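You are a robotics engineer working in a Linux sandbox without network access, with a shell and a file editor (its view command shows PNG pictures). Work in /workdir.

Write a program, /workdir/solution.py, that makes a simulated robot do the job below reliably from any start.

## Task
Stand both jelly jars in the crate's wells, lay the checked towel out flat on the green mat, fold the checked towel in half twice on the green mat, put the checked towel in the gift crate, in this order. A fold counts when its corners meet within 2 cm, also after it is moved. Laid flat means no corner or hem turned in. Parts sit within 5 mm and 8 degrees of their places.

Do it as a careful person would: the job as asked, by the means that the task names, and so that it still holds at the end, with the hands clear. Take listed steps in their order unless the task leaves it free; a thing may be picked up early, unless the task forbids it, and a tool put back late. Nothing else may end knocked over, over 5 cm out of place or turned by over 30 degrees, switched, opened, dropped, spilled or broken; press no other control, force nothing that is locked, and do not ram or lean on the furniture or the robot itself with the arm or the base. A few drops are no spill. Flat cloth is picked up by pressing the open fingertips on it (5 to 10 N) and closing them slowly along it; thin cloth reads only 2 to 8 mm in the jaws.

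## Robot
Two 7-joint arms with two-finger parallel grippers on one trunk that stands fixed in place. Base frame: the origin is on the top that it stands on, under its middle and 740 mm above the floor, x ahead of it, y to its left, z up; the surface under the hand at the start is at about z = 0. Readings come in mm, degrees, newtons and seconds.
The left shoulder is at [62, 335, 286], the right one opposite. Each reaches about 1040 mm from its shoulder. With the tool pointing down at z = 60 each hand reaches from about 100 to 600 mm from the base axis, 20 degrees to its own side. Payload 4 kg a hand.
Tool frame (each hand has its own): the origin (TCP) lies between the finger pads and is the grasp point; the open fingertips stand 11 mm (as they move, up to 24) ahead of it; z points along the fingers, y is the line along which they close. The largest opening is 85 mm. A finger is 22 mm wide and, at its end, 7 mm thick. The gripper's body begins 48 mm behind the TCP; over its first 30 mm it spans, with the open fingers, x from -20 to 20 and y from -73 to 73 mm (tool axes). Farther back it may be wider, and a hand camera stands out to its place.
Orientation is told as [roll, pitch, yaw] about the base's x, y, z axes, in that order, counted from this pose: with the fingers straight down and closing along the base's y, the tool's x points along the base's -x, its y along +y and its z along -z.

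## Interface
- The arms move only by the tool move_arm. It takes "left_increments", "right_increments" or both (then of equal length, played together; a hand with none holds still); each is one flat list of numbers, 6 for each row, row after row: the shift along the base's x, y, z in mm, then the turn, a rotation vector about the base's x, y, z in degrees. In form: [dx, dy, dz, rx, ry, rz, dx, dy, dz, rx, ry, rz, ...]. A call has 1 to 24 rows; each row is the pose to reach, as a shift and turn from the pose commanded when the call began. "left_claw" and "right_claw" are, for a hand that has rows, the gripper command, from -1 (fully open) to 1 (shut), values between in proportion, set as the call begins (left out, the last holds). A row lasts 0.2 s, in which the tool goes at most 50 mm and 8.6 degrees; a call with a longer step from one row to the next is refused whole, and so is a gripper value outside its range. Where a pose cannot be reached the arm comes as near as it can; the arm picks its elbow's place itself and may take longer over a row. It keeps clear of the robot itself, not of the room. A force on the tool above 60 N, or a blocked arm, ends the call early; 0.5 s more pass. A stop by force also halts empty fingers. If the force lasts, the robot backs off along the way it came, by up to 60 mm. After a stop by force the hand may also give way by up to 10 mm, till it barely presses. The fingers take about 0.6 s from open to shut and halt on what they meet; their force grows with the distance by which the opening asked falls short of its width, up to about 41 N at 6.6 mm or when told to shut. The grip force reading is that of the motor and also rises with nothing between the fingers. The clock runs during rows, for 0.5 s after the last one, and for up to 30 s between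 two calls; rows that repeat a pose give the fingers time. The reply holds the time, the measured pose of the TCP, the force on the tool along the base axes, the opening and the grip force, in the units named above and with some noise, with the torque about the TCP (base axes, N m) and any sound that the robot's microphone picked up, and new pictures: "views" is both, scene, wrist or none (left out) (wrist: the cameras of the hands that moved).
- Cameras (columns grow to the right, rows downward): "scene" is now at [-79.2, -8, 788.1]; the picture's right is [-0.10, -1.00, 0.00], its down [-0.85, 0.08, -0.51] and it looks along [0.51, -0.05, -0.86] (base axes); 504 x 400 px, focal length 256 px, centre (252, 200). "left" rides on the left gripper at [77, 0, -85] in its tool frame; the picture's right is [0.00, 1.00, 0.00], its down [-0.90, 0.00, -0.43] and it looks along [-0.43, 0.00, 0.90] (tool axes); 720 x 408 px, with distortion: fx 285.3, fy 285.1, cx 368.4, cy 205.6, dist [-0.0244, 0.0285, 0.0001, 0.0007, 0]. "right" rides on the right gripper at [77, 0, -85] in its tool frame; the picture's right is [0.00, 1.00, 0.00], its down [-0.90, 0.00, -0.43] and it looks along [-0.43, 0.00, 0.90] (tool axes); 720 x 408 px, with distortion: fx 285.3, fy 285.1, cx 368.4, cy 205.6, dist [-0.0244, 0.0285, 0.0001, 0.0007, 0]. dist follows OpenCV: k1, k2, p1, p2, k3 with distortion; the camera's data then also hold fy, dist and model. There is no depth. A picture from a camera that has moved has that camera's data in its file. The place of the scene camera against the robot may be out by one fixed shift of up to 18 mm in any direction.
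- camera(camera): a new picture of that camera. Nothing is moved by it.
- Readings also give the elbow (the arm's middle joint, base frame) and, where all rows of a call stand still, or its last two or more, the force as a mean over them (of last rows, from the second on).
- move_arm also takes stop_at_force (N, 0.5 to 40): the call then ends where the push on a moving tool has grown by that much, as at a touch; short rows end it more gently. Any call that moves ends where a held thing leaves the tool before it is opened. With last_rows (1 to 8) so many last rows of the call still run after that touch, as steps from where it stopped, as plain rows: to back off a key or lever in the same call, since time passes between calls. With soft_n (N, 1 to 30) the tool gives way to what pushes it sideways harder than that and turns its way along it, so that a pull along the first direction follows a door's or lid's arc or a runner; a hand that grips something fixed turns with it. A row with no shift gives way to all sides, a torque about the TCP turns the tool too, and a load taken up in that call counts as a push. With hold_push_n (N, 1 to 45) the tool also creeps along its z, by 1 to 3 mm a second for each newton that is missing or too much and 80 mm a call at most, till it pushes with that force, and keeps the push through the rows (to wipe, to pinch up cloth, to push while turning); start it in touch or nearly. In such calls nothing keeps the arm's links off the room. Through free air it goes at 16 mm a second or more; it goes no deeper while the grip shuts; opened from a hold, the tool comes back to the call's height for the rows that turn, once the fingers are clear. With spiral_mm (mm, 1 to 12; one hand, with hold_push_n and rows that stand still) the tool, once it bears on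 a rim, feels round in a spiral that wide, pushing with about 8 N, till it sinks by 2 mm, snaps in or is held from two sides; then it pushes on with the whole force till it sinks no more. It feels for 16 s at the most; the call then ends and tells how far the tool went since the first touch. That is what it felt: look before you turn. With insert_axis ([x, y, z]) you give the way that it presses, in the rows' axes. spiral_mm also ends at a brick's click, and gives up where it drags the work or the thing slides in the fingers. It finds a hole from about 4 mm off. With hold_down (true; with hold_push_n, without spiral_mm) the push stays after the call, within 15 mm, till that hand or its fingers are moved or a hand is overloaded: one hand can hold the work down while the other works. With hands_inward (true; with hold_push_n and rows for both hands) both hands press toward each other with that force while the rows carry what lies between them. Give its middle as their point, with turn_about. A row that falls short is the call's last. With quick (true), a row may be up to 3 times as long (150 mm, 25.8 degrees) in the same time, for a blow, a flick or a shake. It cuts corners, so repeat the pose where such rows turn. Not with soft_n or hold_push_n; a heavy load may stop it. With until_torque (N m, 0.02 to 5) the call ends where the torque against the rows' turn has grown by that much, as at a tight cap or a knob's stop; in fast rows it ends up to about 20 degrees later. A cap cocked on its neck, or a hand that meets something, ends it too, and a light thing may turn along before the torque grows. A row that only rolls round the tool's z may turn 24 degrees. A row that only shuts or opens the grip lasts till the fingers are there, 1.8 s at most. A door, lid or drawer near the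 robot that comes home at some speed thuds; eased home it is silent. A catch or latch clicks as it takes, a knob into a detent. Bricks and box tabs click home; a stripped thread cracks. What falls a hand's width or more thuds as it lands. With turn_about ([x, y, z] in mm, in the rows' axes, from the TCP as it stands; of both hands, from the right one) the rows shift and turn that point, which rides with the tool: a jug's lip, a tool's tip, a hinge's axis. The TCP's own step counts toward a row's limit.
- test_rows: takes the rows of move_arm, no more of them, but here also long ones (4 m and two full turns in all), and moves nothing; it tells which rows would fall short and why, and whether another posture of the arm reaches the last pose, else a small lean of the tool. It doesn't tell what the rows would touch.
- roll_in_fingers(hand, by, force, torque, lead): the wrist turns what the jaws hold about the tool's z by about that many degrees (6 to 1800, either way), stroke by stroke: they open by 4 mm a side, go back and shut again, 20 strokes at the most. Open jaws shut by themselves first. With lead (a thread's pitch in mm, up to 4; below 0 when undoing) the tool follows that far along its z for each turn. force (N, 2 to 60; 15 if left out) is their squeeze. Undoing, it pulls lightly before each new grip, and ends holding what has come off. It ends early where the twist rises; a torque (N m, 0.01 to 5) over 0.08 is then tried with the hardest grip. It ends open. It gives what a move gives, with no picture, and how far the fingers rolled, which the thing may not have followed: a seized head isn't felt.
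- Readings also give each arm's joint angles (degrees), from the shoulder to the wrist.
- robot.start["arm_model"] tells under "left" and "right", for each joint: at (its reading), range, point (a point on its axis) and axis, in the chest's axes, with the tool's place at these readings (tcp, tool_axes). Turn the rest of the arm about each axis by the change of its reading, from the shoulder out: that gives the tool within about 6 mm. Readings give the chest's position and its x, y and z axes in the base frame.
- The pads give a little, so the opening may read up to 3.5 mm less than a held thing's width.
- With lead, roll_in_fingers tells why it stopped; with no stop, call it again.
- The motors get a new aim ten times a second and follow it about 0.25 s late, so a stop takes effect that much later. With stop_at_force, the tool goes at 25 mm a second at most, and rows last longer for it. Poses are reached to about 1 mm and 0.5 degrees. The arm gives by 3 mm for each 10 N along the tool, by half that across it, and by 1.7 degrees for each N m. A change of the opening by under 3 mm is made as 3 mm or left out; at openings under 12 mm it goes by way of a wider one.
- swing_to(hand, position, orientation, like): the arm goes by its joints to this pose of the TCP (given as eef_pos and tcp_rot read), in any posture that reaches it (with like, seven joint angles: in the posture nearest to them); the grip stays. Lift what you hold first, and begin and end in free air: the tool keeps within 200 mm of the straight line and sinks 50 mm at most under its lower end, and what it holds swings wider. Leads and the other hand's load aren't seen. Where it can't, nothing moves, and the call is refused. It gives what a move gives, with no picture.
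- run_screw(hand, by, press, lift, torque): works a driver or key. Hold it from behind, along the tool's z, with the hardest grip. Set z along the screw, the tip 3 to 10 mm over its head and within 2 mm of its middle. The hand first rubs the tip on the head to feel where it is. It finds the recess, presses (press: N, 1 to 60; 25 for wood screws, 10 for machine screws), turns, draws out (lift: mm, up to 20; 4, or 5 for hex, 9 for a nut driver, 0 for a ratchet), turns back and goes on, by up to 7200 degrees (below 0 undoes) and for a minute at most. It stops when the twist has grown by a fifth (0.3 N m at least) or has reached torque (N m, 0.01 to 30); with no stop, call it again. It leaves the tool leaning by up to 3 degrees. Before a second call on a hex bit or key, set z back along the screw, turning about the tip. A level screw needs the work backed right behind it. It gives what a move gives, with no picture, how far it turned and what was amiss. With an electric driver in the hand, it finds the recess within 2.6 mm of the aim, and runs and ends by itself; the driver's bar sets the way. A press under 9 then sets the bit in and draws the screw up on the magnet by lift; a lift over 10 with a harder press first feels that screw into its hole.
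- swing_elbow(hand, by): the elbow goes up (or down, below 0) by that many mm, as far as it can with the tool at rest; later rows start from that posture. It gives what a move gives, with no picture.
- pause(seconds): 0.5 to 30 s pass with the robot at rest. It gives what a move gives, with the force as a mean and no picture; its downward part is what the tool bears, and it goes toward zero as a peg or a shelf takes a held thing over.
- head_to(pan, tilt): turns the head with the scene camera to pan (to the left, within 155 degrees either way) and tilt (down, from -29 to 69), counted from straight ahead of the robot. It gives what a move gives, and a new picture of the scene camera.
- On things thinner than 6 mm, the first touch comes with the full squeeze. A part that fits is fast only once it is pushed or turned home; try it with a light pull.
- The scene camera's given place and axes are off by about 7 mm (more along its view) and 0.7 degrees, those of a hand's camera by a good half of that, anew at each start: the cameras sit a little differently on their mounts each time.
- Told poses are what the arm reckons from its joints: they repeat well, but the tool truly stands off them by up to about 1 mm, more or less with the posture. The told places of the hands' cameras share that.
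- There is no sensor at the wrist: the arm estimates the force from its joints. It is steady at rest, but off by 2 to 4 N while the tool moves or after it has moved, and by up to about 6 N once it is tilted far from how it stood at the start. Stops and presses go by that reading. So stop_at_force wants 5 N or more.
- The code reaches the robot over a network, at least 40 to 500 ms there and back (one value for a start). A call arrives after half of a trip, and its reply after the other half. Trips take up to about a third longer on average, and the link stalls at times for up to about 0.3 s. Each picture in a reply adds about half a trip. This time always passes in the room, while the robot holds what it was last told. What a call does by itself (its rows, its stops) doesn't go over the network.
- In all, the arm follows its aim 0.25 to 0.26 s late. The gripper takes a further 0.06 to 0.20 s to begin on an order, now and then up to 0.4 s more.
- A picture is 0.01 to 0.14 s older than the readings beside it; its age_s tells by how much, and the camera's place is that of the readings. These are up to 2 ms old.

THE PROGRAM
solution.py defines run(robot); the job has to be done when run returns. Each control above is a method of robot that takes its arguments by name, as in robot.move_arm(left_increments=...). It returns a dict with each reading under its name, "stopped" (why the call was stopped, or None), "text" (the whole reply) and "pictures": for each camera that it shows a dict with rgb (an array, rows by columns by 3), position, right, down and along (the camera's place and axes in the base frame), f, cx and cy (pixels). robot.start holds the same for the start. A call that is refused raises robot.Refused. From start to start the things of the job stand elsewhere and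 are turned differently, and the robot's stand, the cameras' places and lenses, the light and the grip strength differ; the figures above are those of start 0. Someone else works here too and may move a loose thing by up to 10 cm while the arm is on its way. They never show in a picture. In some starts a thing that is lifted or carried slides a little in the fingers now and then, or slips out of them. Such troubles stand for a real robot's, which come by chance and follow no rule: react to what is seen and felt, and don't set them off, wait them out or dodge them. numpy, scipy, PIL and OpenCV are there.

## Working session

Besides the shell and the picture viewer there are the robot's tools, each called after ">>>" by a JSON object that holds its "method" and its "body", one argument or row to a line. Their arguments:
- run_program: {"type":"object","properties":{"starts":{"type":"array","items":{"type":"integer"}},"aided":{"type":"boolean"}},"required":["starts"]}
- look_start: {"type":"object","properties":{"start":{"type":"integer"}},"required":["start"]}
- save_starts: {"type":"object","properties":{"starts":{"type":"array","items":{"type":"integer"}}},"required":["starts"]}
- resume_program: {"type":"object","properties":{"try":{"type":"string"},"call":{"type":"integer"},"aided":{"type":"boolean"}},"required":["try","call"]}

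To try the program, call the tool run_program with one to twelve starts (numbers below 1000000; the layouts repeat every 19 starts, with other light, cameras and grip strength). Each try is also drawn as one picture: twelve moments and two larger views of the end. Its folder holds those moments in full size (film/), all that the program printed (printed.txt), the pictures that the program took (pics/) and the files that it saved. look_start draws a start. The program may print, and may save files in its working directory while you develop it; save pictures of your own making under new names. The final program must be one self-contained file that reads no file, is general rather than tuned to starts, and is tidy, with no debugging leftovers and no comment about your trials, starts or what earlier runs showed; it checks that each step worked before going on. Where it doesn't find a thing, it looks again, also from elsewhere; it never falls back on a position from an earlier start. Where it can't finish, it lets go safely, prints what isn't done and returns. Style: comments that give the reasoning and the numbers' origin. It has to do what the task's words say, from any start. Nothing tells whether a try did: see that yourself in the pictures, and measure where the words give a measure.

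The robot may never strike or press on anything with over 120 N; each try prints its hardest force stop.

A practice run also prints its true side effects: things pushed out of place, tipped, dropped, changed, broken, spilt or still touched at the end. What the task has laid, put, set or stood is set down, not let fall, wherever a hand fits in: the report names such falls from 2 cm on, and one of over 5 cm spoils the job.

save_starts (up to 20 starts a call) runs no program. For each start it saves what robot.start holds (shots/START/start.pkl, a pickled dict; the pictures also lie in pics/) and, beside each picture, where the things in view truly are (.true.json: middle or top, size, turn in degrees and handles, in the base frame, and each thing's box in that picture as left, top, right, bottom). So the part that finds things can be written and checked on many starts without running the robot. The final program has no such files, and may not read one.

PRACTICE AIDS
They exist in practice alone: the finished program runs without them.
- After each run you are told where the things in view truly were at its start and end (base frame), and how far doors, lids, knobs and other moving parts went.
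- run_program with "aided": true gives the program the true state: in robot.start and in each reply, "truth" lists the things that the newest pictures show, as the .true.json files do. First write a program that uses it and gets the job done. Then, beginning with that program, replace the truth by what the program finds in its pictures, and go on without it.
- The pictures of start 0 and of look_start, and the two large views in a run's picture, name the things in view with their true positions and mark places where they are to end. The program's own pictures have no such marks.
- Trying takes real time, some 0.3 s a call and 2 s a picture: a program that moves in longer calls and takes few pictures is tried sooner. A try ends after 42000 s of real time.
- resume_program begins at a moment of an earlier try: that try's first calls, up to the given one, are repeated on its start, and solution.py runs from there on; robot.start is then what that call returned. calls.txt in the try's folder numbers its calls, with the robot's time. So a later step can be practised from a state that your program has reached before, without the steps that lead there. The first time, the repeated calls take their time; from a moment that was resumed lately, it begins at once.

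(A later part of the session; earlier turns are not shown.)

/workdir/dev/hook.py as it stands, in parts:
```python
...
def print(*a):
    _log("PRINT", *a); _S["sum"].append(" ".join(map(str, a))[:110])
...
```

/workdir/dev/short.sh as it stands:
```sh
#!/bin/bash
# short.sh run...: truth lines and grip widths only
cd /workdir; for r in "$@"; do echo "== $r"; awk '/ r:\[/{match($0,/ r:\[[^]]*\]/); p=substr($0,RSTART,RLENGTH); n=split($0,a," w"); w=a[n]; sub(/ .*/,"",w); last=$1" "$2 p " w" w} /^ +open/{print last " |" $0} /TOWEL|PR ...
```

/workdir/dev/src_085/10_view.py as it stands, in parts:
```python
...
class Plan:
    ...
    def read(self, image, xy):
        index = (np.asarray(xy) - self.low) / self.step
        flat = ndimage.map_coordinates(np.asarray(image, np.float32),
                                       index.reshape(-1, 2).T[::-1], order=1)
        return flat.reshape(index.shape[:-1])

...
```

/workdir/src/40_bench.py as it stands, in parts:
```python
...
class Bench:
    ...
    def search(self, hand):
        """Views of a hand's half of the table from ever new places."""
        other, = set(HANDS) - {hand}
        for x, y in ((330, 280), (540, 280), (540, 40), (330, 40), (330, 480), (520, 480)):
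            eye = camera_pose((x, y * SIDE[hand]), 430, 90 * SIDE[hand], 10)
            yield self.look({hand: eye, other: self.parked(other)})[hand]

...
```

>>> {"method": "run_program", "body": {
  "starts": [247,248,251,252,253,255,256,258,259,261,263,264],
  "aided": true
}}

```text
start 247: the program ran to its end; ended at 543 s after 216 calls; force stops 0; side effects: gift towel is still touched; picture: runs/087_start247/film.png
truly, at the start (base frame, mm): cactus jelly jar middle [569.0, 264.0, 41.0], turned -40.0 degrees; cactus jelly jar middle [442.0, 357.0, 41.0], turned 64.0 degrees; checked towel middle [578.0, -309.0, 25.0], its own corners [[684.0, -408.0, 25.0], [593.0, -399.0, 1.0], [488.0, -209.0, 1.0], [617.0, -369.0, 46.0]], 19% lying open; green mat top [285.0, -220.0, 2.0], turned 90.0 degrees; gift crate top [269.0, 185.0, 5.0], turned 90.0 degrees; gift crate middle [303.0, 185.0, 20.0], turned 90.0 degrees
truly, at the end (base frame, mm): cactus jelly jar middle [439.0, 119.0, 46.0], turned -34.0 degrees; cactus jelly jar middle [440.0, 252.0, 46.0], turned 61.0 degrees; checked towel middle [170.0, -215.0, 164.0], its own corners [[185.0, 1.0, 256.0], [164.0, -4.0, 31.0], [175.0, -422.0, 37.0], [176.0, -424.0, 251.0]], 16% lying open; gift crate top [269.0, 185.0, 5.0], turned 90.0 degrees; gift crate middle [303.0, 185.0, 20.0], turned 90.0 degrees
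k0 v0 | 0.19 | 0.70 | Trying the towel again: stopped in row 18 (left hand): the arm was blocked (hand on the other arm); the comman | 0.70 | 0.87 | Trying the towel again: the towel slipped from the fingers | 0.31 | 0.55 | Trying the towel again: the towel slipped from the fingers | 0.33 | 0.34 | 0.55 | 0.64 | 0.82 |              ^^^^^^^^^^^^^^^^^^^^^^^^^^^^^^^^^^^^^^^^^^^^
  File "solution.py", line 728, in move
    self.reading = self.robot.move_arm(**options)
                   ~~~~~~~~~~~~~~~~~~~^^^^^^^^^^^
  File "solution.py", line 1773, in call
    if time.time() - _S["t0"] > _S["cap"]: raise KeyError("wall cap")
                                           ^^^^^^^^^^^^^^^^^^^^^^^^^^
KeyError: 'wall cap'
 | sim 543s wall 3719s

start 248: the program ran to its end; ended at 435 s after 171 calls; force stops 0; side effects: none; picture: runs/087_start248/film.png
truly, at the start (base frame, mm): cactus jelly jar middle [537.0, 324.0, 41.0], turned -132.0 degrees; cactus jelly jar middle [447.0, 370.0, 41.0], turned 177.0 degrees; checked towel middle [593.0, -257.0, 26.0], its own corners [[711.0, -332.0, 23.0], [637.0, -345.0, 1.0], [519.0, -190.0, 2.0], [674.0, -308.0, 37.0]], 19% lying open; green mat top [285.0, -220.0, 2.0], turned 90.0 degrees; gift crate top [269.0, 185.0, 5.0], turned 90.0 degrees; gift crate middle [303.0, 185.0, 20.0], turned 90.0 degrees
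truly, at the end (base frame, mm): cactus jelly jar middle [438.0, 118.0, 46.0], turned -131.0 degrees; cactus jelly jar middle [438.0, 252.0, 46.0], turned 172.0 degrees; checked towel middle [255.0, 185.0, 9.0], its own corners [[141.0, 236.0, 9.0], [167.0, 254.0, 14.0], [148.0, 252.0, 6.0], [147.0, 254.0, 8.0]], 26% lying open; green mat top [285.0, -220.0, 2.0], turned 90.0 degrees; gift crate top [269.0, 185.0, 5.0], turned 90.0 degrees; gift crate middle [303.0, 185.0, 20.0], turned 90.0 degrees; press lid middle [348.0, 565.0, 21.0], turned 90.0 degrees; press lever middle [190.0, 530.0, 25.0], turned 180.0 degrees
k1 v1 | 0.17 | Trying the towel again: the towel slipped from the fingers | 0.33 | 0.78 | 0.91 | 0.96 | 1.00 | 0.47 | 0.24[5,10,8,6] | END 32 | sim 435s wall 2648s

start 251: the program ran to its end; ended at 603 s after 236 calls; force stops 0; side effects: none; picture: runs/087_start251/film.png
truly, at the start (base frame, mm): cactus jelly jar middle [558.0, 291.0, 41.0], turned 145.0 degrees; cactus jelly jar middle [402.0, 381.0, 41.0], turned -11.0 degrees; checked towel middle [635.0, -311.0, 22.0], its own corners [[725.0, -433.0, 18.0], [639.0, -435.0, 1.0], [592.0, -214.0, 1.0], [697.0, -307.0, 3.0]], 21% lying open; green mat top [285.0, -270.0, 2.0], turned 90.0 degrees; gift crate top [269.0, 135.0, 5.0], turned 90.0 degrees; gift crate middle [303.0, 135.0, 20.0], turned 90.0 degrees
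truly, at the end (base frame, mm): cactus jelly jar middle [442.0, 69.0, 46.0], turned 150.0 degrees; cactus jelly jar middle [439.0, 203.0, 46.0], turned -19.0 degrees; checked towel middle [262.0, 127.0, 9.0], its own corners [[144.0, 190.0, 9.0], [145.0, 186.0, 8.0], [182.0, 199.0, 8.0], [145.0, 166.0, 15.0]], 27% lying open; green mat top [285.0, -270.0, 2.0], turned 90.0 degrees; gift crate top [269.0, 135.0, 5.0], turned 90.0 degrees; gift crate middle [303.0, 135.0, 20.0], turned 90.0 degrees; press lid middle [348.0, 515.0, 21.0], turned 90.0 degrees; press lever middle [190.0, 480.0, 25.0], turned 180.0 degrees
k4 v0 | 0.20 | 0.40 | 0.46 | 0.88 | 0.86 | 0.93 | 0.92 | 0.96 | 0.91 | 0.97 | 0.47 | 0.24[6,9,1,5] | END 50 | sim 603s wall 3666s

start 252: the program ran to its end; ended at 596 s after 222 calls; force stops 0; side effects: none; picture: runs/087_start252/film.png
truly, at the start (base frame, mm): cactus jelly jar middle [276.0, 435.0, 41.0], turned -103.0 degrees; cactus jelly jar middle [405.0, 373.0, 41.0], turned 177.0 degrees; checked towel middle [578.0, -328.0, 23.0], its own corners [[662.0, -442.0, 20.0], [566.0, -426.0, 1.0], [465.0, -234.0, 9.0], [634.0, -407.0, 37.0]], 21% lying open; green mat top [285.0, -220.0, 2.0], turned 90.0 degrees; gift crate top [269.0, 185.0, 5.0], turned 90.0 degrees; gift crate middle [303.0, 185.0, 20.0], turned 90.0 degrees
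truly, at the end (base frame, mm): cactus jelly jar middle [440.0, 252.0, 46.0], turned -125.0 degrees; cactus jelly jar middle [440.0, 118.0, 46.0], turned 171.0 degrees; checked towel middle [381.0, -322.0, 4.0], its own corners [[444.0, -104.0, 5.0], [445.0, -107.0, 3.0], [443.0, -537.0, -13.0], [449.0, -536.0, 0.0]], 50% lying open; green mat top [285.0, -220.0, 2.0], turned 90.0 degrees; gift crate top [269.0, 185.0, 5.0], turned 90.0 degrees; gift crate middle [303.0, 185.0, 20.0], turned 90.0 degrees
k5 v1 | Trying a jar again: stopped in row 3 (left hand): the held thing left the tool; the commanded pose is now the  | 0.20 | 0.44 | 0.49 | 0.88 | 0.83 | 0.93 | Trying the towel again: the towel slipped from the fingers | 0.40 | 0.81 | 0.85 | 0.92 | 0.99 | ^^^^^^^^^^^^^^^^^^^^^^^^^^^^^^^^^^^^^^^^^^^^^^^^^^^^^^^^^
  File "solution.py", line 728, in move
    self.reading = self.robot.move_arm(**options)
                   ~~~~~~~~~~~~~~~~~~~^^^^^^^^^^^
  File "solution.py", line 1773, in call
    if time.time() - _S["t0"] > _S["cap"]: raise KeyError("wall cap")
                                           ^^^^^^^^^^^^^^^^^^^^^^^^^^
KeyError: 'wall cap'
 | sim 596s wall 3706s

start 253: the program ran to its end; ended at 526 s after 195 calls; force stops 0; side effects: none; picture: runs/087_start253/film.png
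truly, at the start (base frame, mm): cactus jelly jar middle [602.0, 305.0, 41.0], turned 139.0 degrees; cactus jelly jar middle [216.0, 349.0, 41.0], turned 72.0 degrees; checked towel middle [526.0, -273.0, 22.0], its own corners [[584.0, -413.0, 12.0], [505.0, -369.0, 3.0], [470.0, -180.0, 3.0], [581.0, -290.0, 43.0]], 22% lying open; green mat top [285.0, -220.0, 2.0], turned 90.0 degrees; gift crate top [269.0, 185.0, 5.0], turned 90.0 degrees; gift crate middle [303.0, 185.0, 20.0], turned 90.0 degrees
truly, at the end (base frame, mm): cactus jelly jar middle [439.0, 119.0, 46.0], turned 142.0 degrees; cactus jelly jar middle [440.0, 253.0, 46.0], turned 66.0 degrees; checked towel middle [264.0, 185.0, 9.0], its own corners [[151.0, 237.0, 15.0], [188.0, 255.0, 13.0], [155.0, 252.0, 7.0], [154.0, 254.0, 9.0]], 27% lying open; green mat top [285.0, -220.0, 2.0], turned 90.0 degrees; gift crate top [269.0, 185.0, 5.0], turned 90.0 degrees; gift crate middle [303.0, 185.0, 20.0], turned 90.0 degrees; press lid middle [348.0, 565.0, 21.0], turned 90.0 degrees; press lever middle [190.0, 530.0, 25.0], turned 180.0 degrees
k6 v0 | 0.22 | 0.66 | 0.81 | 0.87 | 0.98 | 0.95 | 0.98 | 0.47 | 0.24[10,14,14,8] | END 41 | sim 526s wall 3097s

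start 255: the program ran to its end; ended at 491 s after 200 calls; force stops 0; side effects: none; picture: runs/087_start255/film.png
truly, at the start (base frame, mm): cactus jelly jar middle [602.0, 107.0, 41.0], turned -107.0 degrees; cactus jelly jar middle [385.0, 293.0, 41.0], turned -155.0 degrees; checked towel middle [609.0, -328.0, 17.0], its own corners [[696.0, -443.0, 1.0], [609.0, -446.0, 1.0], [575.0, -244.0, 1.0], [663.0, -223.0, 1.0]], 29% lying open; green mat top [285.0, -320.0, 2.0], turned 90.0 degrees; gift crate top [269.0, 85.0, 5.0], turned 90.0 degrees; gift crate middle [303.0, 85.0, 20.0], turned 90.0 degrees
truly, at the end (base frame, mm): cactus jelly jar middle [439.0, 18.0, 46.0], turned -84.0 degrees; cactus jelly jar middle [439.0, 152.0, 46.0], turned -147.0 degrees; checked towel middle [273.0, 86.0, 8.0], its own corners [[167.0, 148.0, 7.0], [170.0, 152.0, 6.0], [173.0, 155.0, 16.0], [170.0, 159.0, 11.0]], 27% lying open; green mat top [285.0, -320.0, 2.0], turned 90.0 degrees; gift crate top [269.0, 85.0, 5.0], turned 90.0 degrees; gift crate middle [303.0, 85.0, 20.0], turned 90.0 degrees; press lid middle [347.0, 465.0, 21.0], turned 90.0 degrees; press lever middle [190.0, 430.0, 25.0], turned 180.0 degrees
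k8 v0 | 0.28 | 0.42 | 0.56 | 0.84 | 0.87 | 0.95 | 0.99 | 0.46 | 0.25[9,9,3,8] | END 13 | sim 491s wall 3057s

start 256: the program ran to its end; ended at 634 s after 234 calls; force stops 0; side effects: none; picture: runs/087_start256/film.png
truly, at the start (base frame, mm): cactus jelly jar middle [477.0, 364.0, 41.0], turned 172.0 degrees; cactus jelly jar middle [312.0, 368.0, 41.0], turned -85.0 degrees; checked towel middle [553.0, -285.0, 24.0], its own corners [[637.0, -416.0, 14.0], [543.0, -401.0, 1.0], [441.0, -173.0, 3.0], [610.0, -253.0, 54.0]], 23% lying open; green mat top [285.0, -220.0, 2.0], turned 90.0 degrees; gift crate top [269.0, 185.0, 5.0], turned 90.0 degrees; gift crate middle [303.0, 185.0, 20.0], turned 90.0 degrees
truly, at the end (base frame, mm): cactus jelly jar middle [439.0, 118.0, 46.0], turned 168.0 degrees; cactus jelly jar middle [439.0, 252.0, 46.0], turned -93.0 degrees; checked towel middle [262.0, 189.0, 11.0], its own corners [[157.0, 258.0, 10.0], [169.0, 238.0, 13.0], [161.0, 262.0, 8.0], [156.0, 258.0, 8.0]], 26% lying open; green mat top [285.0, -220.0, 2.0], turned 90.0 degrees; gift crate top [269.0, 185.0, 5.0], turned 90.0 degrees; gift crate middle [303.0, 185.0, 20.0], turned 90.0 degrees; press lid middle [348.0, 565.0, 21.0], turned 90.0 degrees; press lever middle [190.0, 530.0, 25.0], turned 180.0 degrees
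k9 v1 | 0.23 | 0.51 | 0.68 | 0.73 | 0.75 | 0.88 | 0.95 | 0.84 | 0.92 | 0.99 | 0.47 | 0.25[6,5,8,4] | END 26 | sim 634s wall 3996s

start 258: the program ran to its end; ended at 609 s after 230 calls; force stops 0; side effects: none; picture: runs/087_start258/film.png
truly, at the start (base frame, mm): cactus jelly jar middle [503.0, 233.0, 41.0], turned 82.0 degrees; cactus jelly jar middle [267.0, 314.0, 41.0], turned -141.0 degrees; checked towel middle [531.0, -277.0, 20.0], its own corners [[663.0, -339.0, 12.0], [572.0, -373.0, 1.0], [395.0, -270.0, 3.0], [617.0, -300.0, 25.0]], 23% lying open; green mat top [235.0, -270.0, 2.0], turned 90.0 degrees; gift crate top [219.0, 135.0, 5.0], turned 90.0 degrees; gift crate middle [253.0, 135.0, 20.0], turned 90.0 degrees
truly, at the end (base frame, mm): cactus jelly jar middle [388.0, 69.0, 46.0], turned 100.0 degrees; cactus jelly jar middle [390.0, 203.0, 46.0], turned -134.0 degrees; checked towel middle [207.0, 128.0, 9.0], its own corners [[91.0, 177.0, 9.0], [115.0, 192.0, 14.0], [93.0, 188.0, 6.0], [93.0, 189.0, 10.0]], 26% lying open; green mat top [235.0, -270.0, 2.0], turned 90.0 degrees; gift crate top [219.0, 135.0, 5.0], turned 90.0 degrees; gift crate middle [253.0, 135.0, 20.0], turned 90.0 degrees; press lid middle [298.0, 515.0, 21.0], turned 90.0 degrees; press lever middle [140.0, 480.0, 25.0], turned 180.0 degrees
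k11 v1 | 0.23 | 0.64 | 0.82 | Trying the towel again: stopped in row 5 (left hand): the held thing left the tool; the commanded pose is now  | 0.77 | 0.77 | 0.98 | 0.90 | 0.96 | Trying the towel again: stopped in row 2 (right hand): the held thing left the tool; the commanded pose is now | 0.99 | 0.46 | 0.24[8,7,8,6] | END 29 | sim 609s wall 3637s

start 259: the program ran to its end; ended at 607 s after 237 calls; force stops 0; side effects: gift towel is still touched; picture: runs/087_start259/film.png
truly, at the start (base frame, mm): cactus jelly jar middle [502.0, 411.0, 41.0], turned 110.0 degrees; cactus jelly jar middle [402.0, 355.0, 41.0], turned 73.0 degrees; checked towel middle [536.0, -251.0, 18.0], its own corners [[594.0, -391.0, 25.0], [531.0, -359.0, 6.0], [516.0, -159.0, 1.0], [619.0, -147.0, 1.0]], 24% lying open; green mat top [285.0, -220.0, 2.0], turned 90.0 degrees; gift crate top [269.0, 185.0, 5.0], turned 90.0 degrees; gift crate middle [303.0, 185.0, 20.0], turned 90.0 degrees
truly, at the end (base frame, mm): cactus jelly jar middle [439.0, 252.0, 46.0], turned 101.0 degrees; cactus jelly jar middle [438.0, 117.0, 46.0], turned 69.0 degrees; checked towel middle [465.0, -159.0, 4.0], its own corners [[680.0, -55.0, 1.0], [682.0, -297.0, 3.0], [256.0, -300.0, 6.0], [255.0, -49.0, 3.0]], 85% lying open; green mat top [285.0, -220.0, 2.0], turned 90.0 degrees; gift crate top [269.0, 185.0, 5.0], turned 90.0 degrees; gift crate middle [303.0, 185.0, 20.0], turned 90.0 degrees
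k12 v0 | 0.23 | 0.44 | 0.56 | Trying the towel again: the towel slipped from the fingers | 0.33 | 0.86 | 0.84 | 0.86 | 0.93 | 0.96 | 0.98 | 0.95 | 0.95 | 0.95 | 0.95 | (*args, **options)
           ~~~~~~~~~^^^^^^^^^^^^^^^^^^
  File "solution.py", line 728, in move
    self.reading = self.robot.move_arm(**options)
                   ~~~~~~~~~~~~~~~~~~~^^^^^^^^^^^
  File "solution.py", line 1773, in call
    if time.time() - _S["t0"] > _S["cap"]: raise KeyError("wall cap")
                                           ^^^^^^^^^^^^^^^^^^^^^^^^^^
KeyError: 'wall cap'
 | sim 607s wall 3745s

start 261: the program ran to its end; ended at 592 s after 222 calls; force stops 0; side effects: gift towel is still touched; picture: runs/087_start261/film.png
truly, at the start (base frame, mm): cactus jelly jar middle [352.0, 363.0, 41.0], turned 134.0 degrees; cactus jelly jar middle [241.0, 369.0, 41.0], turned 99.0 degrees; checked towel middle [567.0, -307.0, 21.0], its own corners [[688.0, -391.0, 6.0], [610.0, -407.0, 1.0], [472.0, -226.0, 1.0], [613.0, -372.0, 38.0]], 21% lying open; green mat top [235.0, -270.0, 2.0], turned 90.0 degrees; gift crate top [219.0, 135.0, 5.0], turned 90.0 degrees; gift crate middle [253.0, 135.0, 20.0], turned 90.0 degrees
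truly, at the end (base frame, mm): cactus jelly jar middle [389.0, 69.0, 46.0], turned 129.0 degrees; cactus jelly jar middle [389.0, 201.0, 46.0], turned 88.0 degrees; checked towel middle [269.0, -264.0, 5.0], its own corners [[394.0, -42.0, 4.0], [143.0, -50.0, 5.0], [149.0, -481.0, 3.0], [393.0, -479.0, 3.0]], 89% lying open; green mat top [235.0, -270.0, 2.0], turned 90.0 degrees; gift crate top [219.0, 135.0, 5.0], turned 90.0 degrees; gift crate middle [253.0, 135.0, 20.0], turned 90.0 degrees
k14 v0 | 0.21 | 0.48 | Trying the towel again: the towel slipped from the fingers | 0.31 | 0.89 | 0.84 | Trying the towel again: the towel slipped from the fingers | 0.39 | 0.57 | 0.76 | 0.84 | 0.96 | Trying the towel again: stopped in row 2 (right hand): the held thing left the tool; the commanded pose is now | 0.99 | ~~~~~~~~~~^^^^^^^^^^^^^^^^^^^^^^^^^^^^^^^^^^^^^^^^^^^^^^^
  File "solution.py", line 728, in move
    self.reading = self.robot.move_arm(**options)
                   ~~~~~~~~~~~~~~~~~~~^^^^^^^^^^^
  File "solution.py", line 1773, in call
    if time.time() - _S["t0"] > _S["cap"]: raise KeyError("wall cap")
                                           ^^^^^^^^^^^^^^^^^^^^^^^^^^
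KeyError: 'wall cap'
 | sim 592s wall 3729s

start 263: the program ran to its end; ended at 639 s after 237 calls; force stops 0; side effects: none; picture: runs/087_start263/film.png
truly, at the start (base frame, mm): cactus jelly jar middle [236.0, 285.0, 41.0], turned 85.0 degrees; cactus jelly jar middle [469.0, 362.0, 41.0], turned 150.0 degrees; checked towel middle [536.0, -354.0, 20.0], its own corners [[625.0, -412.0, 1.0], [514.0, -468.0, 1.0], [469.0, -250.0, 1.0], [627.0, -359.0, 1.0]], 22% lying open; green mat top [235.0, -270.0, 2.0], turned 90.0 degrees; gift crate top [219.0, 135.0, 5.0], turned 90.0 degrees; gift crate middle [253.0, 135.0, 20.0], turned 90.0 degrees
truly, at the end (base frame, mm): cactus jelly jar middle [389.0, 69.0, 46.0], turned 101.0 degrees; cactus jelly jar middle [389.0, 203.0, 46.0], turned 146.0 degrees; checked towel middle [333.0, -263.0, 6.0], its own corners [[398.0, -159.0, 3.0], [398.0, -162.0, 6.0], [400.0, -160.0, 8.0], [395.0, -167.0, 19.0]], 26% lying open; green mat top [235.0, -270.0, 2.0], turned 90.0 degrees; gift crate top [219.0, 135.0, 5.0], turned 90.0 degrees; gift crate middle [253.0, 135.0, 20.0], turned 90.0 degrees; press lid middle [298.0, 515.0, 21.0], turned 90.0 degrees; press lever middle [140.0, 480.0, 25.0], turned 180.0 degrees; press base middle [260.0, 730.0, 14.0], turned 90.0 degrees
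k16 v0 | 0.21 | 0.72 | 0.84 | 0.94 | 0.99 | 0.46 | 0.24[6,16,14,5] | Beginning the towel again: the fold is not even | 0.26[6,16,14,5] | 0.56 | 0.96 | 0.94 | 0.88 | 0.99 | 0.46 | L)]})
    ~~~~~~~~~^^^^^^^^^^^^^^^^^^^^^^^^^^^^^^^^^^^^^^
  File "solution.py", line 728, in move
    self.reading = self.robot.move_arm(**options)
                   ~~~~~~~~~~~~~~~~~~~^^^^^^^^^^^
  File "solution.py", line 1773, in call
    if time.time() - _S["t0"] > _S["cap"]: raise KeyError("wall cap")
                                           ^^^^^^^^^^^^^^^^^^^^^^^^^^
KeyError: 'wall cap'
 | sim 638s wall 3708s

start 264: the program ran to its end; ended at 0 s after 0 calls; force stops 0; side effects: none; picture: runs/087_start264/film.png
truly, at the start (base frame, mm): cactus jelly jar middle [263.0, 369.0, 41.0], turned -79.0 degrees; cactus jelly jar middle [402.0, 385.0, 41.0], turned -6.0 degrees; checked towel middle [578.0, -288.0, 21.0], its own corners [[674.0, -366.0, 1.0], [570.0, -378.0, 17.0], [488.0, -241.0, 48.0], [652.0, -345.0, 38.0]], 24% lying open; green mat top [285.0, -220.0, 2.0], turned 90.0 degrees; gift crate top [269.0, 185.0, 5.0], turned 90.0 degrees; gift crate middle [303.0, 185.0, 20.0], turned 90.0 degrees
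truly, at the end (base frame, mm): cactus jelly jar middle [263.0, 369.0, 41.0], turned -79.0 degrees; cactus jelly jar middle [402.0, 385.0, 41.0], turned -6.0 degrees; checked towel middle [578.0, -288.0, 21.0], its own corners [[674.0, -366.0, 1.0], [570.0, -378.0, 17.0], [488.0, -241.0, 48.0], [652.0, -345.0, 38.0]], 24% lying open; green mat top [285.0, -220.0, 2.0], turned 90.0 degrees; gift crate top [269.0, 185.0, 5.0], turned 90.0 degrees; gift crate middle [303.0, 185.0, 20.0], turned 90.0 degrees
Traceback (most recent call last):
  File "solution.py", line 1797, in run
    setup(which(robot))
    ~~~~~^^^^^^^^^^^^^^
  File "solution.py", line 1811, in setup
    V["stow"] = k % 2; _S["cap"] = 3700
                ~~^~~
TypeError: unsupported operand type(s) for %: 'NoneType' and 'int'
 | sim 0s wall 0s
```

```bash
cd /workdir; cat > dev/stows.py <<'EOF'
import sys,re,numpy as np
# layers B0 T1 T2 B3; each row: B0's place, then the others relative to it
for run in sys.argv[1:]:
    L=open(f'/workdir/runs/{run}/log.txt').read().split('\n'); order=None; on=False; print(run)
    for l in L:
        m=re.match(r'(\d+) (\S+) t ',l)
        if m:
            p=re.search(r' r:\[(.*?)\]',l); w=re.findall(r' w(\S+)',l); name=m[2]
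            last=f"{m[1]} {name.split('.')[-1][:8]:8s} {np.array(p[1].split(),float)[:3].round().astype(int).tolist() if p else ''} w{w[-1] if w else ''}".replace(', ',',')
        if re.match('NOTE (nipped|apart)|PRINT',l) and on: print('   ',l[:100])
        o=re.search(r'top (\S+) own (.*?\]\])',l)
        if not o: continue
        c=np.array(eval(o[2]),float)
        if l.startswith('TOWEL'):
            a=float(l.split()[3])
            if a>.96: d=c[:,:2]-c[:,:2].mean(0); order=np.argsort(np.arctan2(d[:,1],d[:,0]))[::-1]
            on=order is not None and .22<a<.28 and np.linalg.norm(c[:,None]-c,axis=-1).max()<60
            if order is None and len(sys.argv)>1 and .22<a<.28 and 'start7' in run: order=np.arange(4); on=True
        if not on: continue
        c=c[order].astype(int); D=np.linalg.norm(c[:,None]-c,axis=-1)
        print(f"  {'look' if l.startswith('TOWEL') else last:38s}",str(c[0].tolist()).replace(' ',''),str((c[1:]-c[0]).tolist()).replace(' ',''),f'max{D.max():.0f} top{float(o[1]):.0f}')
EOF
python3 dev/stows.py 087_start{255,251,253,248,256,258}
```

```text
087_start255
  look                                   [446,-206,3] [[-2,0,2],[5,1,7],[-3,0,9]] max9 top22
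    NOTE apart 8.17129630483857
  178 nip      [381,-394,6] w6.0         [446,-207,3] [[-2,0,2],[5,1,6],[-3,2,8]] max9 top28
    NOTE nipped 6.0
  179 stow     [380,-621,10] w5.5        [449,-428,3] [[-2,0,2],[6,-2,7],[-1,-2,8]] max10 top30
  180 stow     [381,-636,12] w36.5       [449,-429,3] [[-2,0,2],[6,-2,7],[-2,-2,8]] max10 top20
  182 scoop    [382,-596,-14] w66.5      [449,-429,3] [[-2,0,2],[6,-2,7],[-2,-2,8]] max10 top20
  183 scoop    [381,-596,26] w66.5       [449,-429,3] [[-2,0,2],[6,-2,7],[-2,-2,8]] max10 top21
  188 scoop    [382,-620,6] w6.5         [448,-431,3] [[-1,0,2],[7,-3,8],[-1,-3,9]] max11 top21
  189 stow     [380,-459,278] w4.3       [437,-454,84] [[2,2,0],[11,13,4],[7,14,6]] max17 top303
  191 stow     [98,85,214] w4.3          [82,141,19] [[-2,1,0],[-17,9,5],[-16,8,11]] max21 top236
  192 stow     [293,86,70] w4.3          [146,157,6] [[-3,-5,1],[0,6,5],[3,2,9]] max12 top90
  193 stow     [348,86,23] w4.3          [167,153,6] [[-3,-4,1],[0,7,5],[3,3,10]] max13 top46
  195 stow     [356,86,141] w30.5        [170,152,6] [[-3,-4,1],[0,7,5],[3,3,10]] max13 top21
087_start251
  look                                   [444,-157,3] [[1,0,1],[3,1,7],[2,-4,8]] max9 top18
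    NOTE apart 8.581230389223204
  214 nip      [376,-344,6] w3.7         [444,-156,3] [[2,1,1],[3,3,6],[5,-13,6]] max16 top22
    NOTE nipped 3.7
  215 stow     [374,-572,10] w2.3        [429,-353,4] [[2,-1,2],[-11,-11,5],[-2,-34,5]] max34 top27
  216 stow     [377,-587,12] w36.3       [429,-354,4] [[2,-1,1],[-11,-11,5],[-2,-34,5]] max34 top23
  218 scoop    [375,-547,-13] w66.5      [429,-354,4] [[2,-1,1],[-11,-11,5],[-2,-34,5]] max34 top23
  219 scoop    [376,-547,26] w66.5       [429,-354,4] [[2,-1,1],[-11,-11,5],[-2,-34,5]] max34 top23
  224 scoop    [376,-570,8] w3.7         [429,-355,4] [[2,-1,2],[-11,-11,5],[0,-36,5]] max36 top26
  225 stow     [376,-411,278] w2.8       [416,-419,63] [[8,1,-4],[-13,8,-1],[9,15,34]] max42 top297
  227 stow     [97,136,213] w2.8         [100,177,5] [[-7,9,-4],[-17,-14,-4],[-24,12,32]] max45 top231
  228 stow     [293,135,70] w2.8         [136,184,36] [[1,4,6],[5,-21,10],[14,13,-26]] max50 top86
  229 stow     [346,135,23] w2.8         [142,185,8] [[0,5,1],[1,-20,6],[37,13,0]] max49 top41
  231 stow     [355,136,140] w29.9       [145,186,8] [[-1,4,1],[0,-20,7],[37,13,0]] max50 top27
087_start253
  look                                   [442,-102,5] [[5,-6,1],[-2,0,6],[2,-13,5]] max14 top18
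    NOTE apart 12.040588161736709
  173 nip      [382,-292,9] w6.1         [442,-99,3] [[6,-5,2],[-1,1,7],[3,-12,7]] max14 top30
    NOTE nipped 6.1
  174 stow     [382,-520,12] w4.0        [438,-311,3] [[6,-5,3],[-5,-1,7],[4,-30,7]] max31 top36
  175 stow     [380,-537,9] w35.9        [438,-313,3] [[6,-6,3],[-5,-1,7],[4,-31,7]] max32 top23
  177 scoop    [382,-496,-13] w65.9      [438,-313,3] [[6,-6,3],[-5,-1,7],[4,-31,7]] max32 top23
  178 scoop    [382,-497,26] w65.9       [438,-313,3] [[6,-6,3],[-5,-1,7],[4,-31,7]] max32 top29
  183 scoop    [381,-520,5] w4.4         [438,-313,3] [[6,-6,3],[-7,-2,7],[5,-36,7]] max37 top29
  184 stow     [382,-360,279] w3.6       [442,-378,72] [[2,9,0],[-17,28,-6],[-2,35,32]] max47 top302
  186 stow     [99,186,214] w3.6         [116,230,4] [[-6,8,1],[-35,1,-2],[-28,16,38]] max50 top235
  187 stow     [293,186,70] w3.6         [136,253,21] [[0,2,3],[5,-15,14],[24,3,-8]] max34 top90
  188 stow     [348,186,22] w4.0         [155,252,7] [[-1,2,2],[-4,-15,8],[33,3,6]] max41 top45
  190 stow     [356,185,140] w30.0       [155,252,7] [[-1,2,2],[-4,-15,8],[33,3,6]] max41 top32
087_start248
  look                                   [439,-105,3] [[4,-4,0],[5,1,2],[5,-6,6]] max10 top18
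    NOTE apart 10.29821666463568
  159 nip      [378,-286,10] w2.8        [439,-101,3] [[4,-3,1],[5,3,2],[5,-5,6]] max9 top37
    NOTE nipped 2.8
  160 stow     [374,-288,22] w2.8        [439,-101,3] [[4,-3,1],[5,3,2],[5,-7,6]] max11 top47
  161 stow     [374,-131,295] w2.8       [419,-158,85] [[0,9,0],[-12,42,-2],[12,39,26]] max48 top314
  162 stow     [95,187,214] w2.8         [104,226,3] [[-7,4,1],[-42,9,4],[-36,22,31]] max52 top231
  163 stow     [292,186,70] w2.8         [136,220,24] [[-2,33,19],[-3,14,27],[13,32,16]] max38 top86
  164 stow     [346,186,22] w2.8         [148,252,6] [[-1,2,2],[-7,-16,3],[20,2,8]] max33 top40
  166 stow     [354,186,140] w30.0       [148,252,6] [[-1,2,2],[-7,-16,3],[19,2,8]] max32 top32
087_start256
  look                                   [443,-108,4] [[4,-2,0],[5,4,2],[2,-3,4]] max8 top19
    NOTE apart 6.86107940841203
  222 nip      [378,-297,6] w5.5         [443,-109,4] [[3,-2,1],[4,3,2],[-1,-11,4]] max15 top32
    NOTE nipped 5.5
  223 stow     [376,-296,25] w4.1        [443,-109,4] [[3,-2,1],[4,3,2],[0,-15,4]] max19 top46
  224 stow     [377,-135,295] w4.1       [441,-152,98] [[-4,6,-7],[-19,22,-10],[-38,29,5]] max48 top311
  225 stow     [98,184,214] w4.1         [110,251,15] [[-2,-2,-5],[-20,-8,-5],[-25,-26,7]] max37 top229
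  226 stow     [293,185,70] w4.1         [145,266,8] [[-6,-5,0],[-4,-4,2],[6,-24,5]] max25 top86
  227 stow     [347,184,22] w4.1         [161,262,8] [[-5,-4,0],[-4,-4,2],[8,-24,5]] max26 top45
  229 stow     [355,184,141] w29.9       [161,262,8] [[-5,-4,0],[-4,-4,2],[8,-24,5]] max26 top42
087_start258
  look                                   [396,-156,3] [[3,-5,1],[0,2,1],[-1,-4,6]] max8 top19
    NOTE apart 7.847486033709037
  218 nip      [332,-341,7] w3.6         [396,-156,3] [[3,-4,1],[0,3,1],[-1,-6,6]] max10 top34
    NOTE nipped 3.6
  219 stow     [329,-342,24] w3.2        [396,-156,3] [[3,-4,1],[0,2,1],[-1,-6,7]] max10 top47
  220 stow     [328,-184,295] w3.2       [365,-200,83] [[4,10,3],[0,25,2],[16,30,27]] max43 top315
  221 stow     [46,136,213] w3.2         [63,162,1] [[-9,10,4],[-30,16,4],[-31,28,31]] max52 top231
  222 stow     [242,136,71] w3.2         [86,190,25] [[2,0,8],[1,-12,15],[7,3,-4]] max25 top89
  223 stow     [296,136,22] w3.2         [93,188,6] [[0,1,4],[-2,-11,3],[22,4,8]] max29 top41
  225 stow     [304,136,140] w30.4       [93,188,6] [[0,1,4],[-2,-11,3],[22,4,8]] max29 top32
```

```bash
cd /workdir; python3 - <<'EOF'
import cv2,glob,numpy as np
rows=[]
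for r,n in ((255,178),(251,214),(253,173),(248,159),(256,222),(258,218)):
    ims=[]
    for k in (n,n+1):
        f=glob.glob(f'/workdir/runs/087_start{r}/p{k:03d}_*_right.png')[0]
        im=cv2.resize(cv2.imread(f)[130:330,250:500],None,fx=1.6,fy=1.6,interpolation=cv2.INTER_CUBIC); cv2.putText(im,f'{r} {k}',(5,20),0,.7,(0,255,255),2); ims.append(im)
    rows.append(np.hstack(ims))
cv2.imwrite('/workdir/view/m.png',np.vstack([np.hstack(rows[i:i+2]) for i in (0,2,4)]))
EOF
for r in 074 075 076 077 078 079 080 081 082 083; do dev/short.sh $(ls runs | grep ^$r) | grep -v TOWEL | head -7 | cut -c1-150; done
```

```text
== 074_start7
NOTE apex [378.2 -367.5]
4 slide.press r:[378.5 -364.3 8.1 -90.2 -0.2 0.1] w60.5 | top 23.0 own [[441,-157,3],[445,-159,4],[443,-148,4],[439,-153,10]] max 11
5 slide.press r:[378.4 -364.3 4.6 -90.1 -0.1 0.1] w60.5 | top 22.0 own [[441,-157,3],[445,-159,4],[443,-148,4],[439,-153,10]] max 11
6 slide.press r:[378.3 -364.8 3.7 -90.1 0. 0.1] w60.7 | top 21.0 own [[441,-157,3],[445,-159,4],[443,-148,4],[439,-153,10]] max 11
7 stow2.slide r:[378.9 -412.8 -2.2 -90.3 -0.1 -0.1] w60.7 | top 19.0 own [[441,-157,3],[445,-159,4],[441,-153,4],[438,-159,9]] max 9
8 stow2.slide r:[378. -525.9 -2.3 -90.2 -0.2 0. ] w60.7 | top 19.0 own [[441,-157,3],[445,-159,4],[441,-153,4],[438,-159,9]] max 9
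== 075_start7
11 stow.straddle r:[377.5 -296.9 5. 0. -0. -8.4] w10.8 | top 42.0 own [[442,-153,3],[446,-154,4],[445,-143,4],[441,-148,9]] max 11
12 stow.straddle r:[376.9 -294.7 24.4 -0. 0.1 -8.6] w9.6 | top 62.0 own [[442,-151,3],[446,-153,4],[444,-141,4],[441,-150,8]] max 12
13 stow r:[377.8 -137.5 295. -0.1 -0. -0.3] w9.1 | top 334.0 own [[427,-153,125],[427,-138,128],[430,-120,129],[429,-121,146]] max 38
14 stow r:[391.8 136.1 201.3 -89.7 0.5 0. ] w8.9 | top 241.0 own [[377,96,31],[398,95,34],[401,87,35],[408,86,51]] max 38
16 stow r:[333.2 136. 122.4 -90.2 -0. -0. ] w8.9 | top 162.0 own [[342,72,6],[370,75,6],[383,69,7],[379,69,13]] max 41
17 stow r:[210.6 135.8 22. -90.2 -0.1 0. ] w9.1 | top 62.0 own [[340,72,7],[360,75,6],[365,71,6],[354,72,14]] max 25
== 076_start7
11 stow.straddle r:[377.2 -294.4 4.9 0.2 0.1 -8.9] w12.7 | top 39.0 own [[441,-150,3],[445,-152,4],[444,-140,4],[441,-147,8]] max 12
12 stow.straddle r:[377.1 -292.7 24.2 0.3 0.2 -9.1] w13.2 | top 59.0 own [[441,-147,3],[445,-149,4],[443,-137,4],[441,-147,8]] max 12
13 stow r:[377.7 -137.3 295.3 0.1 0.1 -0.2] w13.2 | top 332.0 own [[432,-133,128],[434,-126,131],[432,-115,131],[436,-114,149]] max 29
14 stow r:[392.1 135.9 201.2 -90. 0.2 0. ] w12.7 | top 239.0 own [[380,78,35],[386,76,38],[407,80,42],[414,79,54]] max 39
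16 stow r:[312.6 136.1 125.2 -89.9 -0.2 0.2] w12.7 | top 163.0 own [[359,70,6],[363,67,7],[379,62,8],[365,63,13]] max 22
17 stow r:[181. 134.9 21.7 -90. 0.1 -0.3] w12.7 | top 59.0 own [[331,71,6],[333,70,9],[342,67,11],[325,66,15]] max 17
== 077_start7
11 stow.straddle r:[405.7 -295.3 5.1 0. -0.1 -8.5] w13.7 | top 40.0 own [[439,-151,3],[443,-153,4],[442,-142,5],[440,-149,9]] max 11
12 stow.straddle r:[404.5 -293.9 23.8 0.1 0.3 -8.6] w9.6 | top 62.0 own [[439,-150,4],[442,-151,6],[445,-147,8],[442,-154,11]] max 9
13 stow r:[405.9 -137.7 295.6 0.1 -0.1 -0.1] w9.6 | top 334.0 own [[450,-149,134],[455,-142,138],[459,-122,143],[457,-122,157]] max 36
14 stow r:[391. 108. 200.8 -89.8 -0. -0. ] w9.1 | top 240.0 own [[397,71,37],[402,67,42],[406,58,47],[406,61,60]] max 27
16 stow r:[313.8 107.9 125.4 -90.3 -0.1 -0.1] w9.1 | top 164.0 own [[362,58,6],[371,52,6],[376,45,6],[382,66,8]] max 22
17 stow r:[205.7 108. 22.2 -89.8 -0.1 -0. ] w9.6 | top 61.0 own [[344,52,6],[346,48,9],[344,40,8],[344,57,14]] max 18
== 078_start7
11 stow.straddle r:[387.2 -293.8 4.9 -0.2 -0. -8.7] w11.3 | top 42.0 own [[440,-148,3],[444,-150,4],[443,-137,4],[442,-146,8]] max 13
12 stow.straddle r:[386.2 -291.9 24.2 -0.1 0.1 -8.8] w7.2 | top 69.0 own [[440,-147,3],[444,-148,4],[442,-136,4],[443,-149,9]] max 14
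13 stow r:[388. -137.8 295.6 -0.1 0.3 -0.2] w6.7 | top 339.0 own [[440,-137,129],[443,-131,133],[445,-122,134],[457,-122,162]] max 40
14 stow r:[391.3 125.3 201.8 -89.7 0.2 0.2] w6.7 | top 244.0 own [[398,75,35],[399,72,38],[401,68,39],[404,54,68]] max 40
16 stow r:[312.4 126.3 124.6 -90.4 -0.3 -0.1] w6.7 | top 167.0 own [[361,71,6],[372,69,7],[383,62,8],[359,57,8]] max 25
17 stow r:[206.9 125.6 22.1 -89.8 0. -0.1] w6.7 | top 65.0 own [[356,71,6],[361,70,9],[368,67,11],[344,58,10]] max 26
== 079_start7
11 stow.straddle r:[377.2 -303.7 9. -0.1 0.4 -8.9] w17.5 | top 43.0 own [[441,-157,3],[445,-159,4],[443,-148,4],[440,-154,9]] max 11
12 stow.straddle r:[378.2 -305.6 8.6 0.4 -0.2 -7.8] w12.7 | top 44.0 own [[441,-157,3],[445,-159,4],[443,-148,4],[440,-156,9]] max 11
13 stow.straddle r:[378. -305.3 27.7 0.4 -0.2 -7.8] w13.2 | top 63.0 own [[441,-157,4],[445,-159,4],[443,-151,5],[441,-161,10]] max 11
14 stow r:[378.5 -137.6 294.7 -0.1 0.3 -0.2] w12.7 | top 331.0 own [[434,-134,128],[436,-132,131],[433,-119,130],[436,-118,148]] max 26
15 stow r:[390.8 136.6 201.5 -90.1 0. 0.1] w12.7 | top 238.0 own [[397,82,35],[399,79,37],[401,76,38],[416,80,54]] max 27
17 stow r:[313. 135.5 125.2 -90.1 -0.1 0.2] w12.7 | top 162.0 own [[358,74,6],[367,74,7],[380,65,6],[365,64,8]] max 24
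== 080_start7
NOTE apex [378.1 -367.5]
4 slide.press r:[377.9 -355.1 6.5 -180.1 -0. -5.3] w35.5 | top 23.0 own [[441,-157,3],[445,-159,4],[443,-148,4],[439,-153,10]] max 11
5 slide.press r:[378.1 -355.3 4. -180.1 -0. -5.3] w35.5 | top 25.0 own [[441,-157,3],[445,-159,4],[443,-148,4],[439,-153,10]] max 11
6 stow2.slide r:[378.4 -347.2 5.2 -180.1 -0.1 -7.8] w18.0 | top 28.0 own [[441,-157,3],[445,-159,4],[443,-149,4],[439,-154,10]] max 10
7 stow2.slide r:[378.7 -337.8 6.6 -180. 0.1 -8.2] w6.5 | top 37.0 own [[441,-157,3],[445,-159,4],[443,-148,4],[439,-153,10]] max 11
8 stow2.slide r:[377. -570.1 9.9 -180. 0.1 -0. ] w5.5 | top 31.0 own [[438,-376,3],[442,-379,4],[438,-372,4],[434,-377,9]] max 10
== 081_start7
NOTE apex [378.1 -367.5]
6 stow2.nip r:[378. -347.1 5.1 -179.9 -0.2 -7.8] w18.0 | top 28.0 own [[441,-157,3],[445,-159,4],[443,-148,4],[439,-153,10]] max 11
7 stow2.nip r:[378.3 -338.2 6.3 -180.2 0.2 -8. ] w6.0 | top 32.0 own [[441,-157,3],[445,-159,4],[443,-148,4],[439,-153,10]] max 11
8 stow2 r:[377.6 -337.6 25.1 -180.2 0.2 -8.1] w4.8 | top 44.0 own [[441,-157,3],[445,-159,4],[443,-148,4],[439,-153,10]] max 11
NOTE reach True
10 stow2 r:[378.1 -177.3 295.1 -179.9 -0. 0.1] w4.8 | top 313.0 own [[442,-188,99],[430,-185,91],[438,-173,94],[428,-171,93]] max 23
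== 082_start7
NOTE apex [378.1 -367.5]
6 stow2.nip r:[378.6 -345.3 5. -180.2 -0. -8. ] w17.5 | top 29.0 own [[441,-157,3],[445,-159,4],[443,-149,4],[439,-155,9]] max 10
7 stow2.nip r:[378.4 -334.8 7. -179.9 -0.3 -8.4] w9.1 | top 35.0 own [[441,-157,3],[445,-158,4],[443,-148,4],[439,-153,9]] max 10
8 stow2 r:[377.4 -333.4 24.7 -179.9 -0.2 -8.4] w4.8 | top 47.0 own [[441,-157,3],[445,-159,4],[443,-150,4],[439,-155,9]] max 9
NOTE reach True
13 stow2 r:[378.4 -174.4 295.4 -180.1 0.2 -0.1] w4.3 | top 312.0 own [[438,-184,99],[434,-176,95],[415,-166,91],[416,-161,105]] max 32
== 083_start7
NOTE apex [378.1 -367.5]
8 stow2.slide r:[377.5 -587.1 7.9 -180.1 0.3 -0.1] w6.0 | top 29.0 own [[441,-393,3],[445,-396,4],[443,-387,4],[439,-392,10]] max 9
9 stow2.slide r:[377.9 -601. 10.1 -180.1 -0.2 0.1] w36.0 | top 20.0 own [[441,-398,3],[445,-401,4],[443,-392,4],[439,-397,10]] max 9
11 stow2.scoop r:[377.9 -546.5 -19.5 -180. -0. -51.8] w66.0 | top 20.0 own [[441,-398,3],[445,-401,4],[443,-392,4],[439,-397,10]] max 9
12 stow2.scoop r:[378.4 -547. 25.4 -180. -0. -51.8] w66.0 | top 36.0 own [[441,-398,3],[445,-401,4],[443,-392,4],[439,-397,10]] max 9
17 stow2.scoop r:[377.6 -572.1 3.4 -180. -0.1 -52.2] w7.7 | top 25.0 own [[441,-398,3],[445,-401,5],[440,-394,5],[438,-408,9]] max 15
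```

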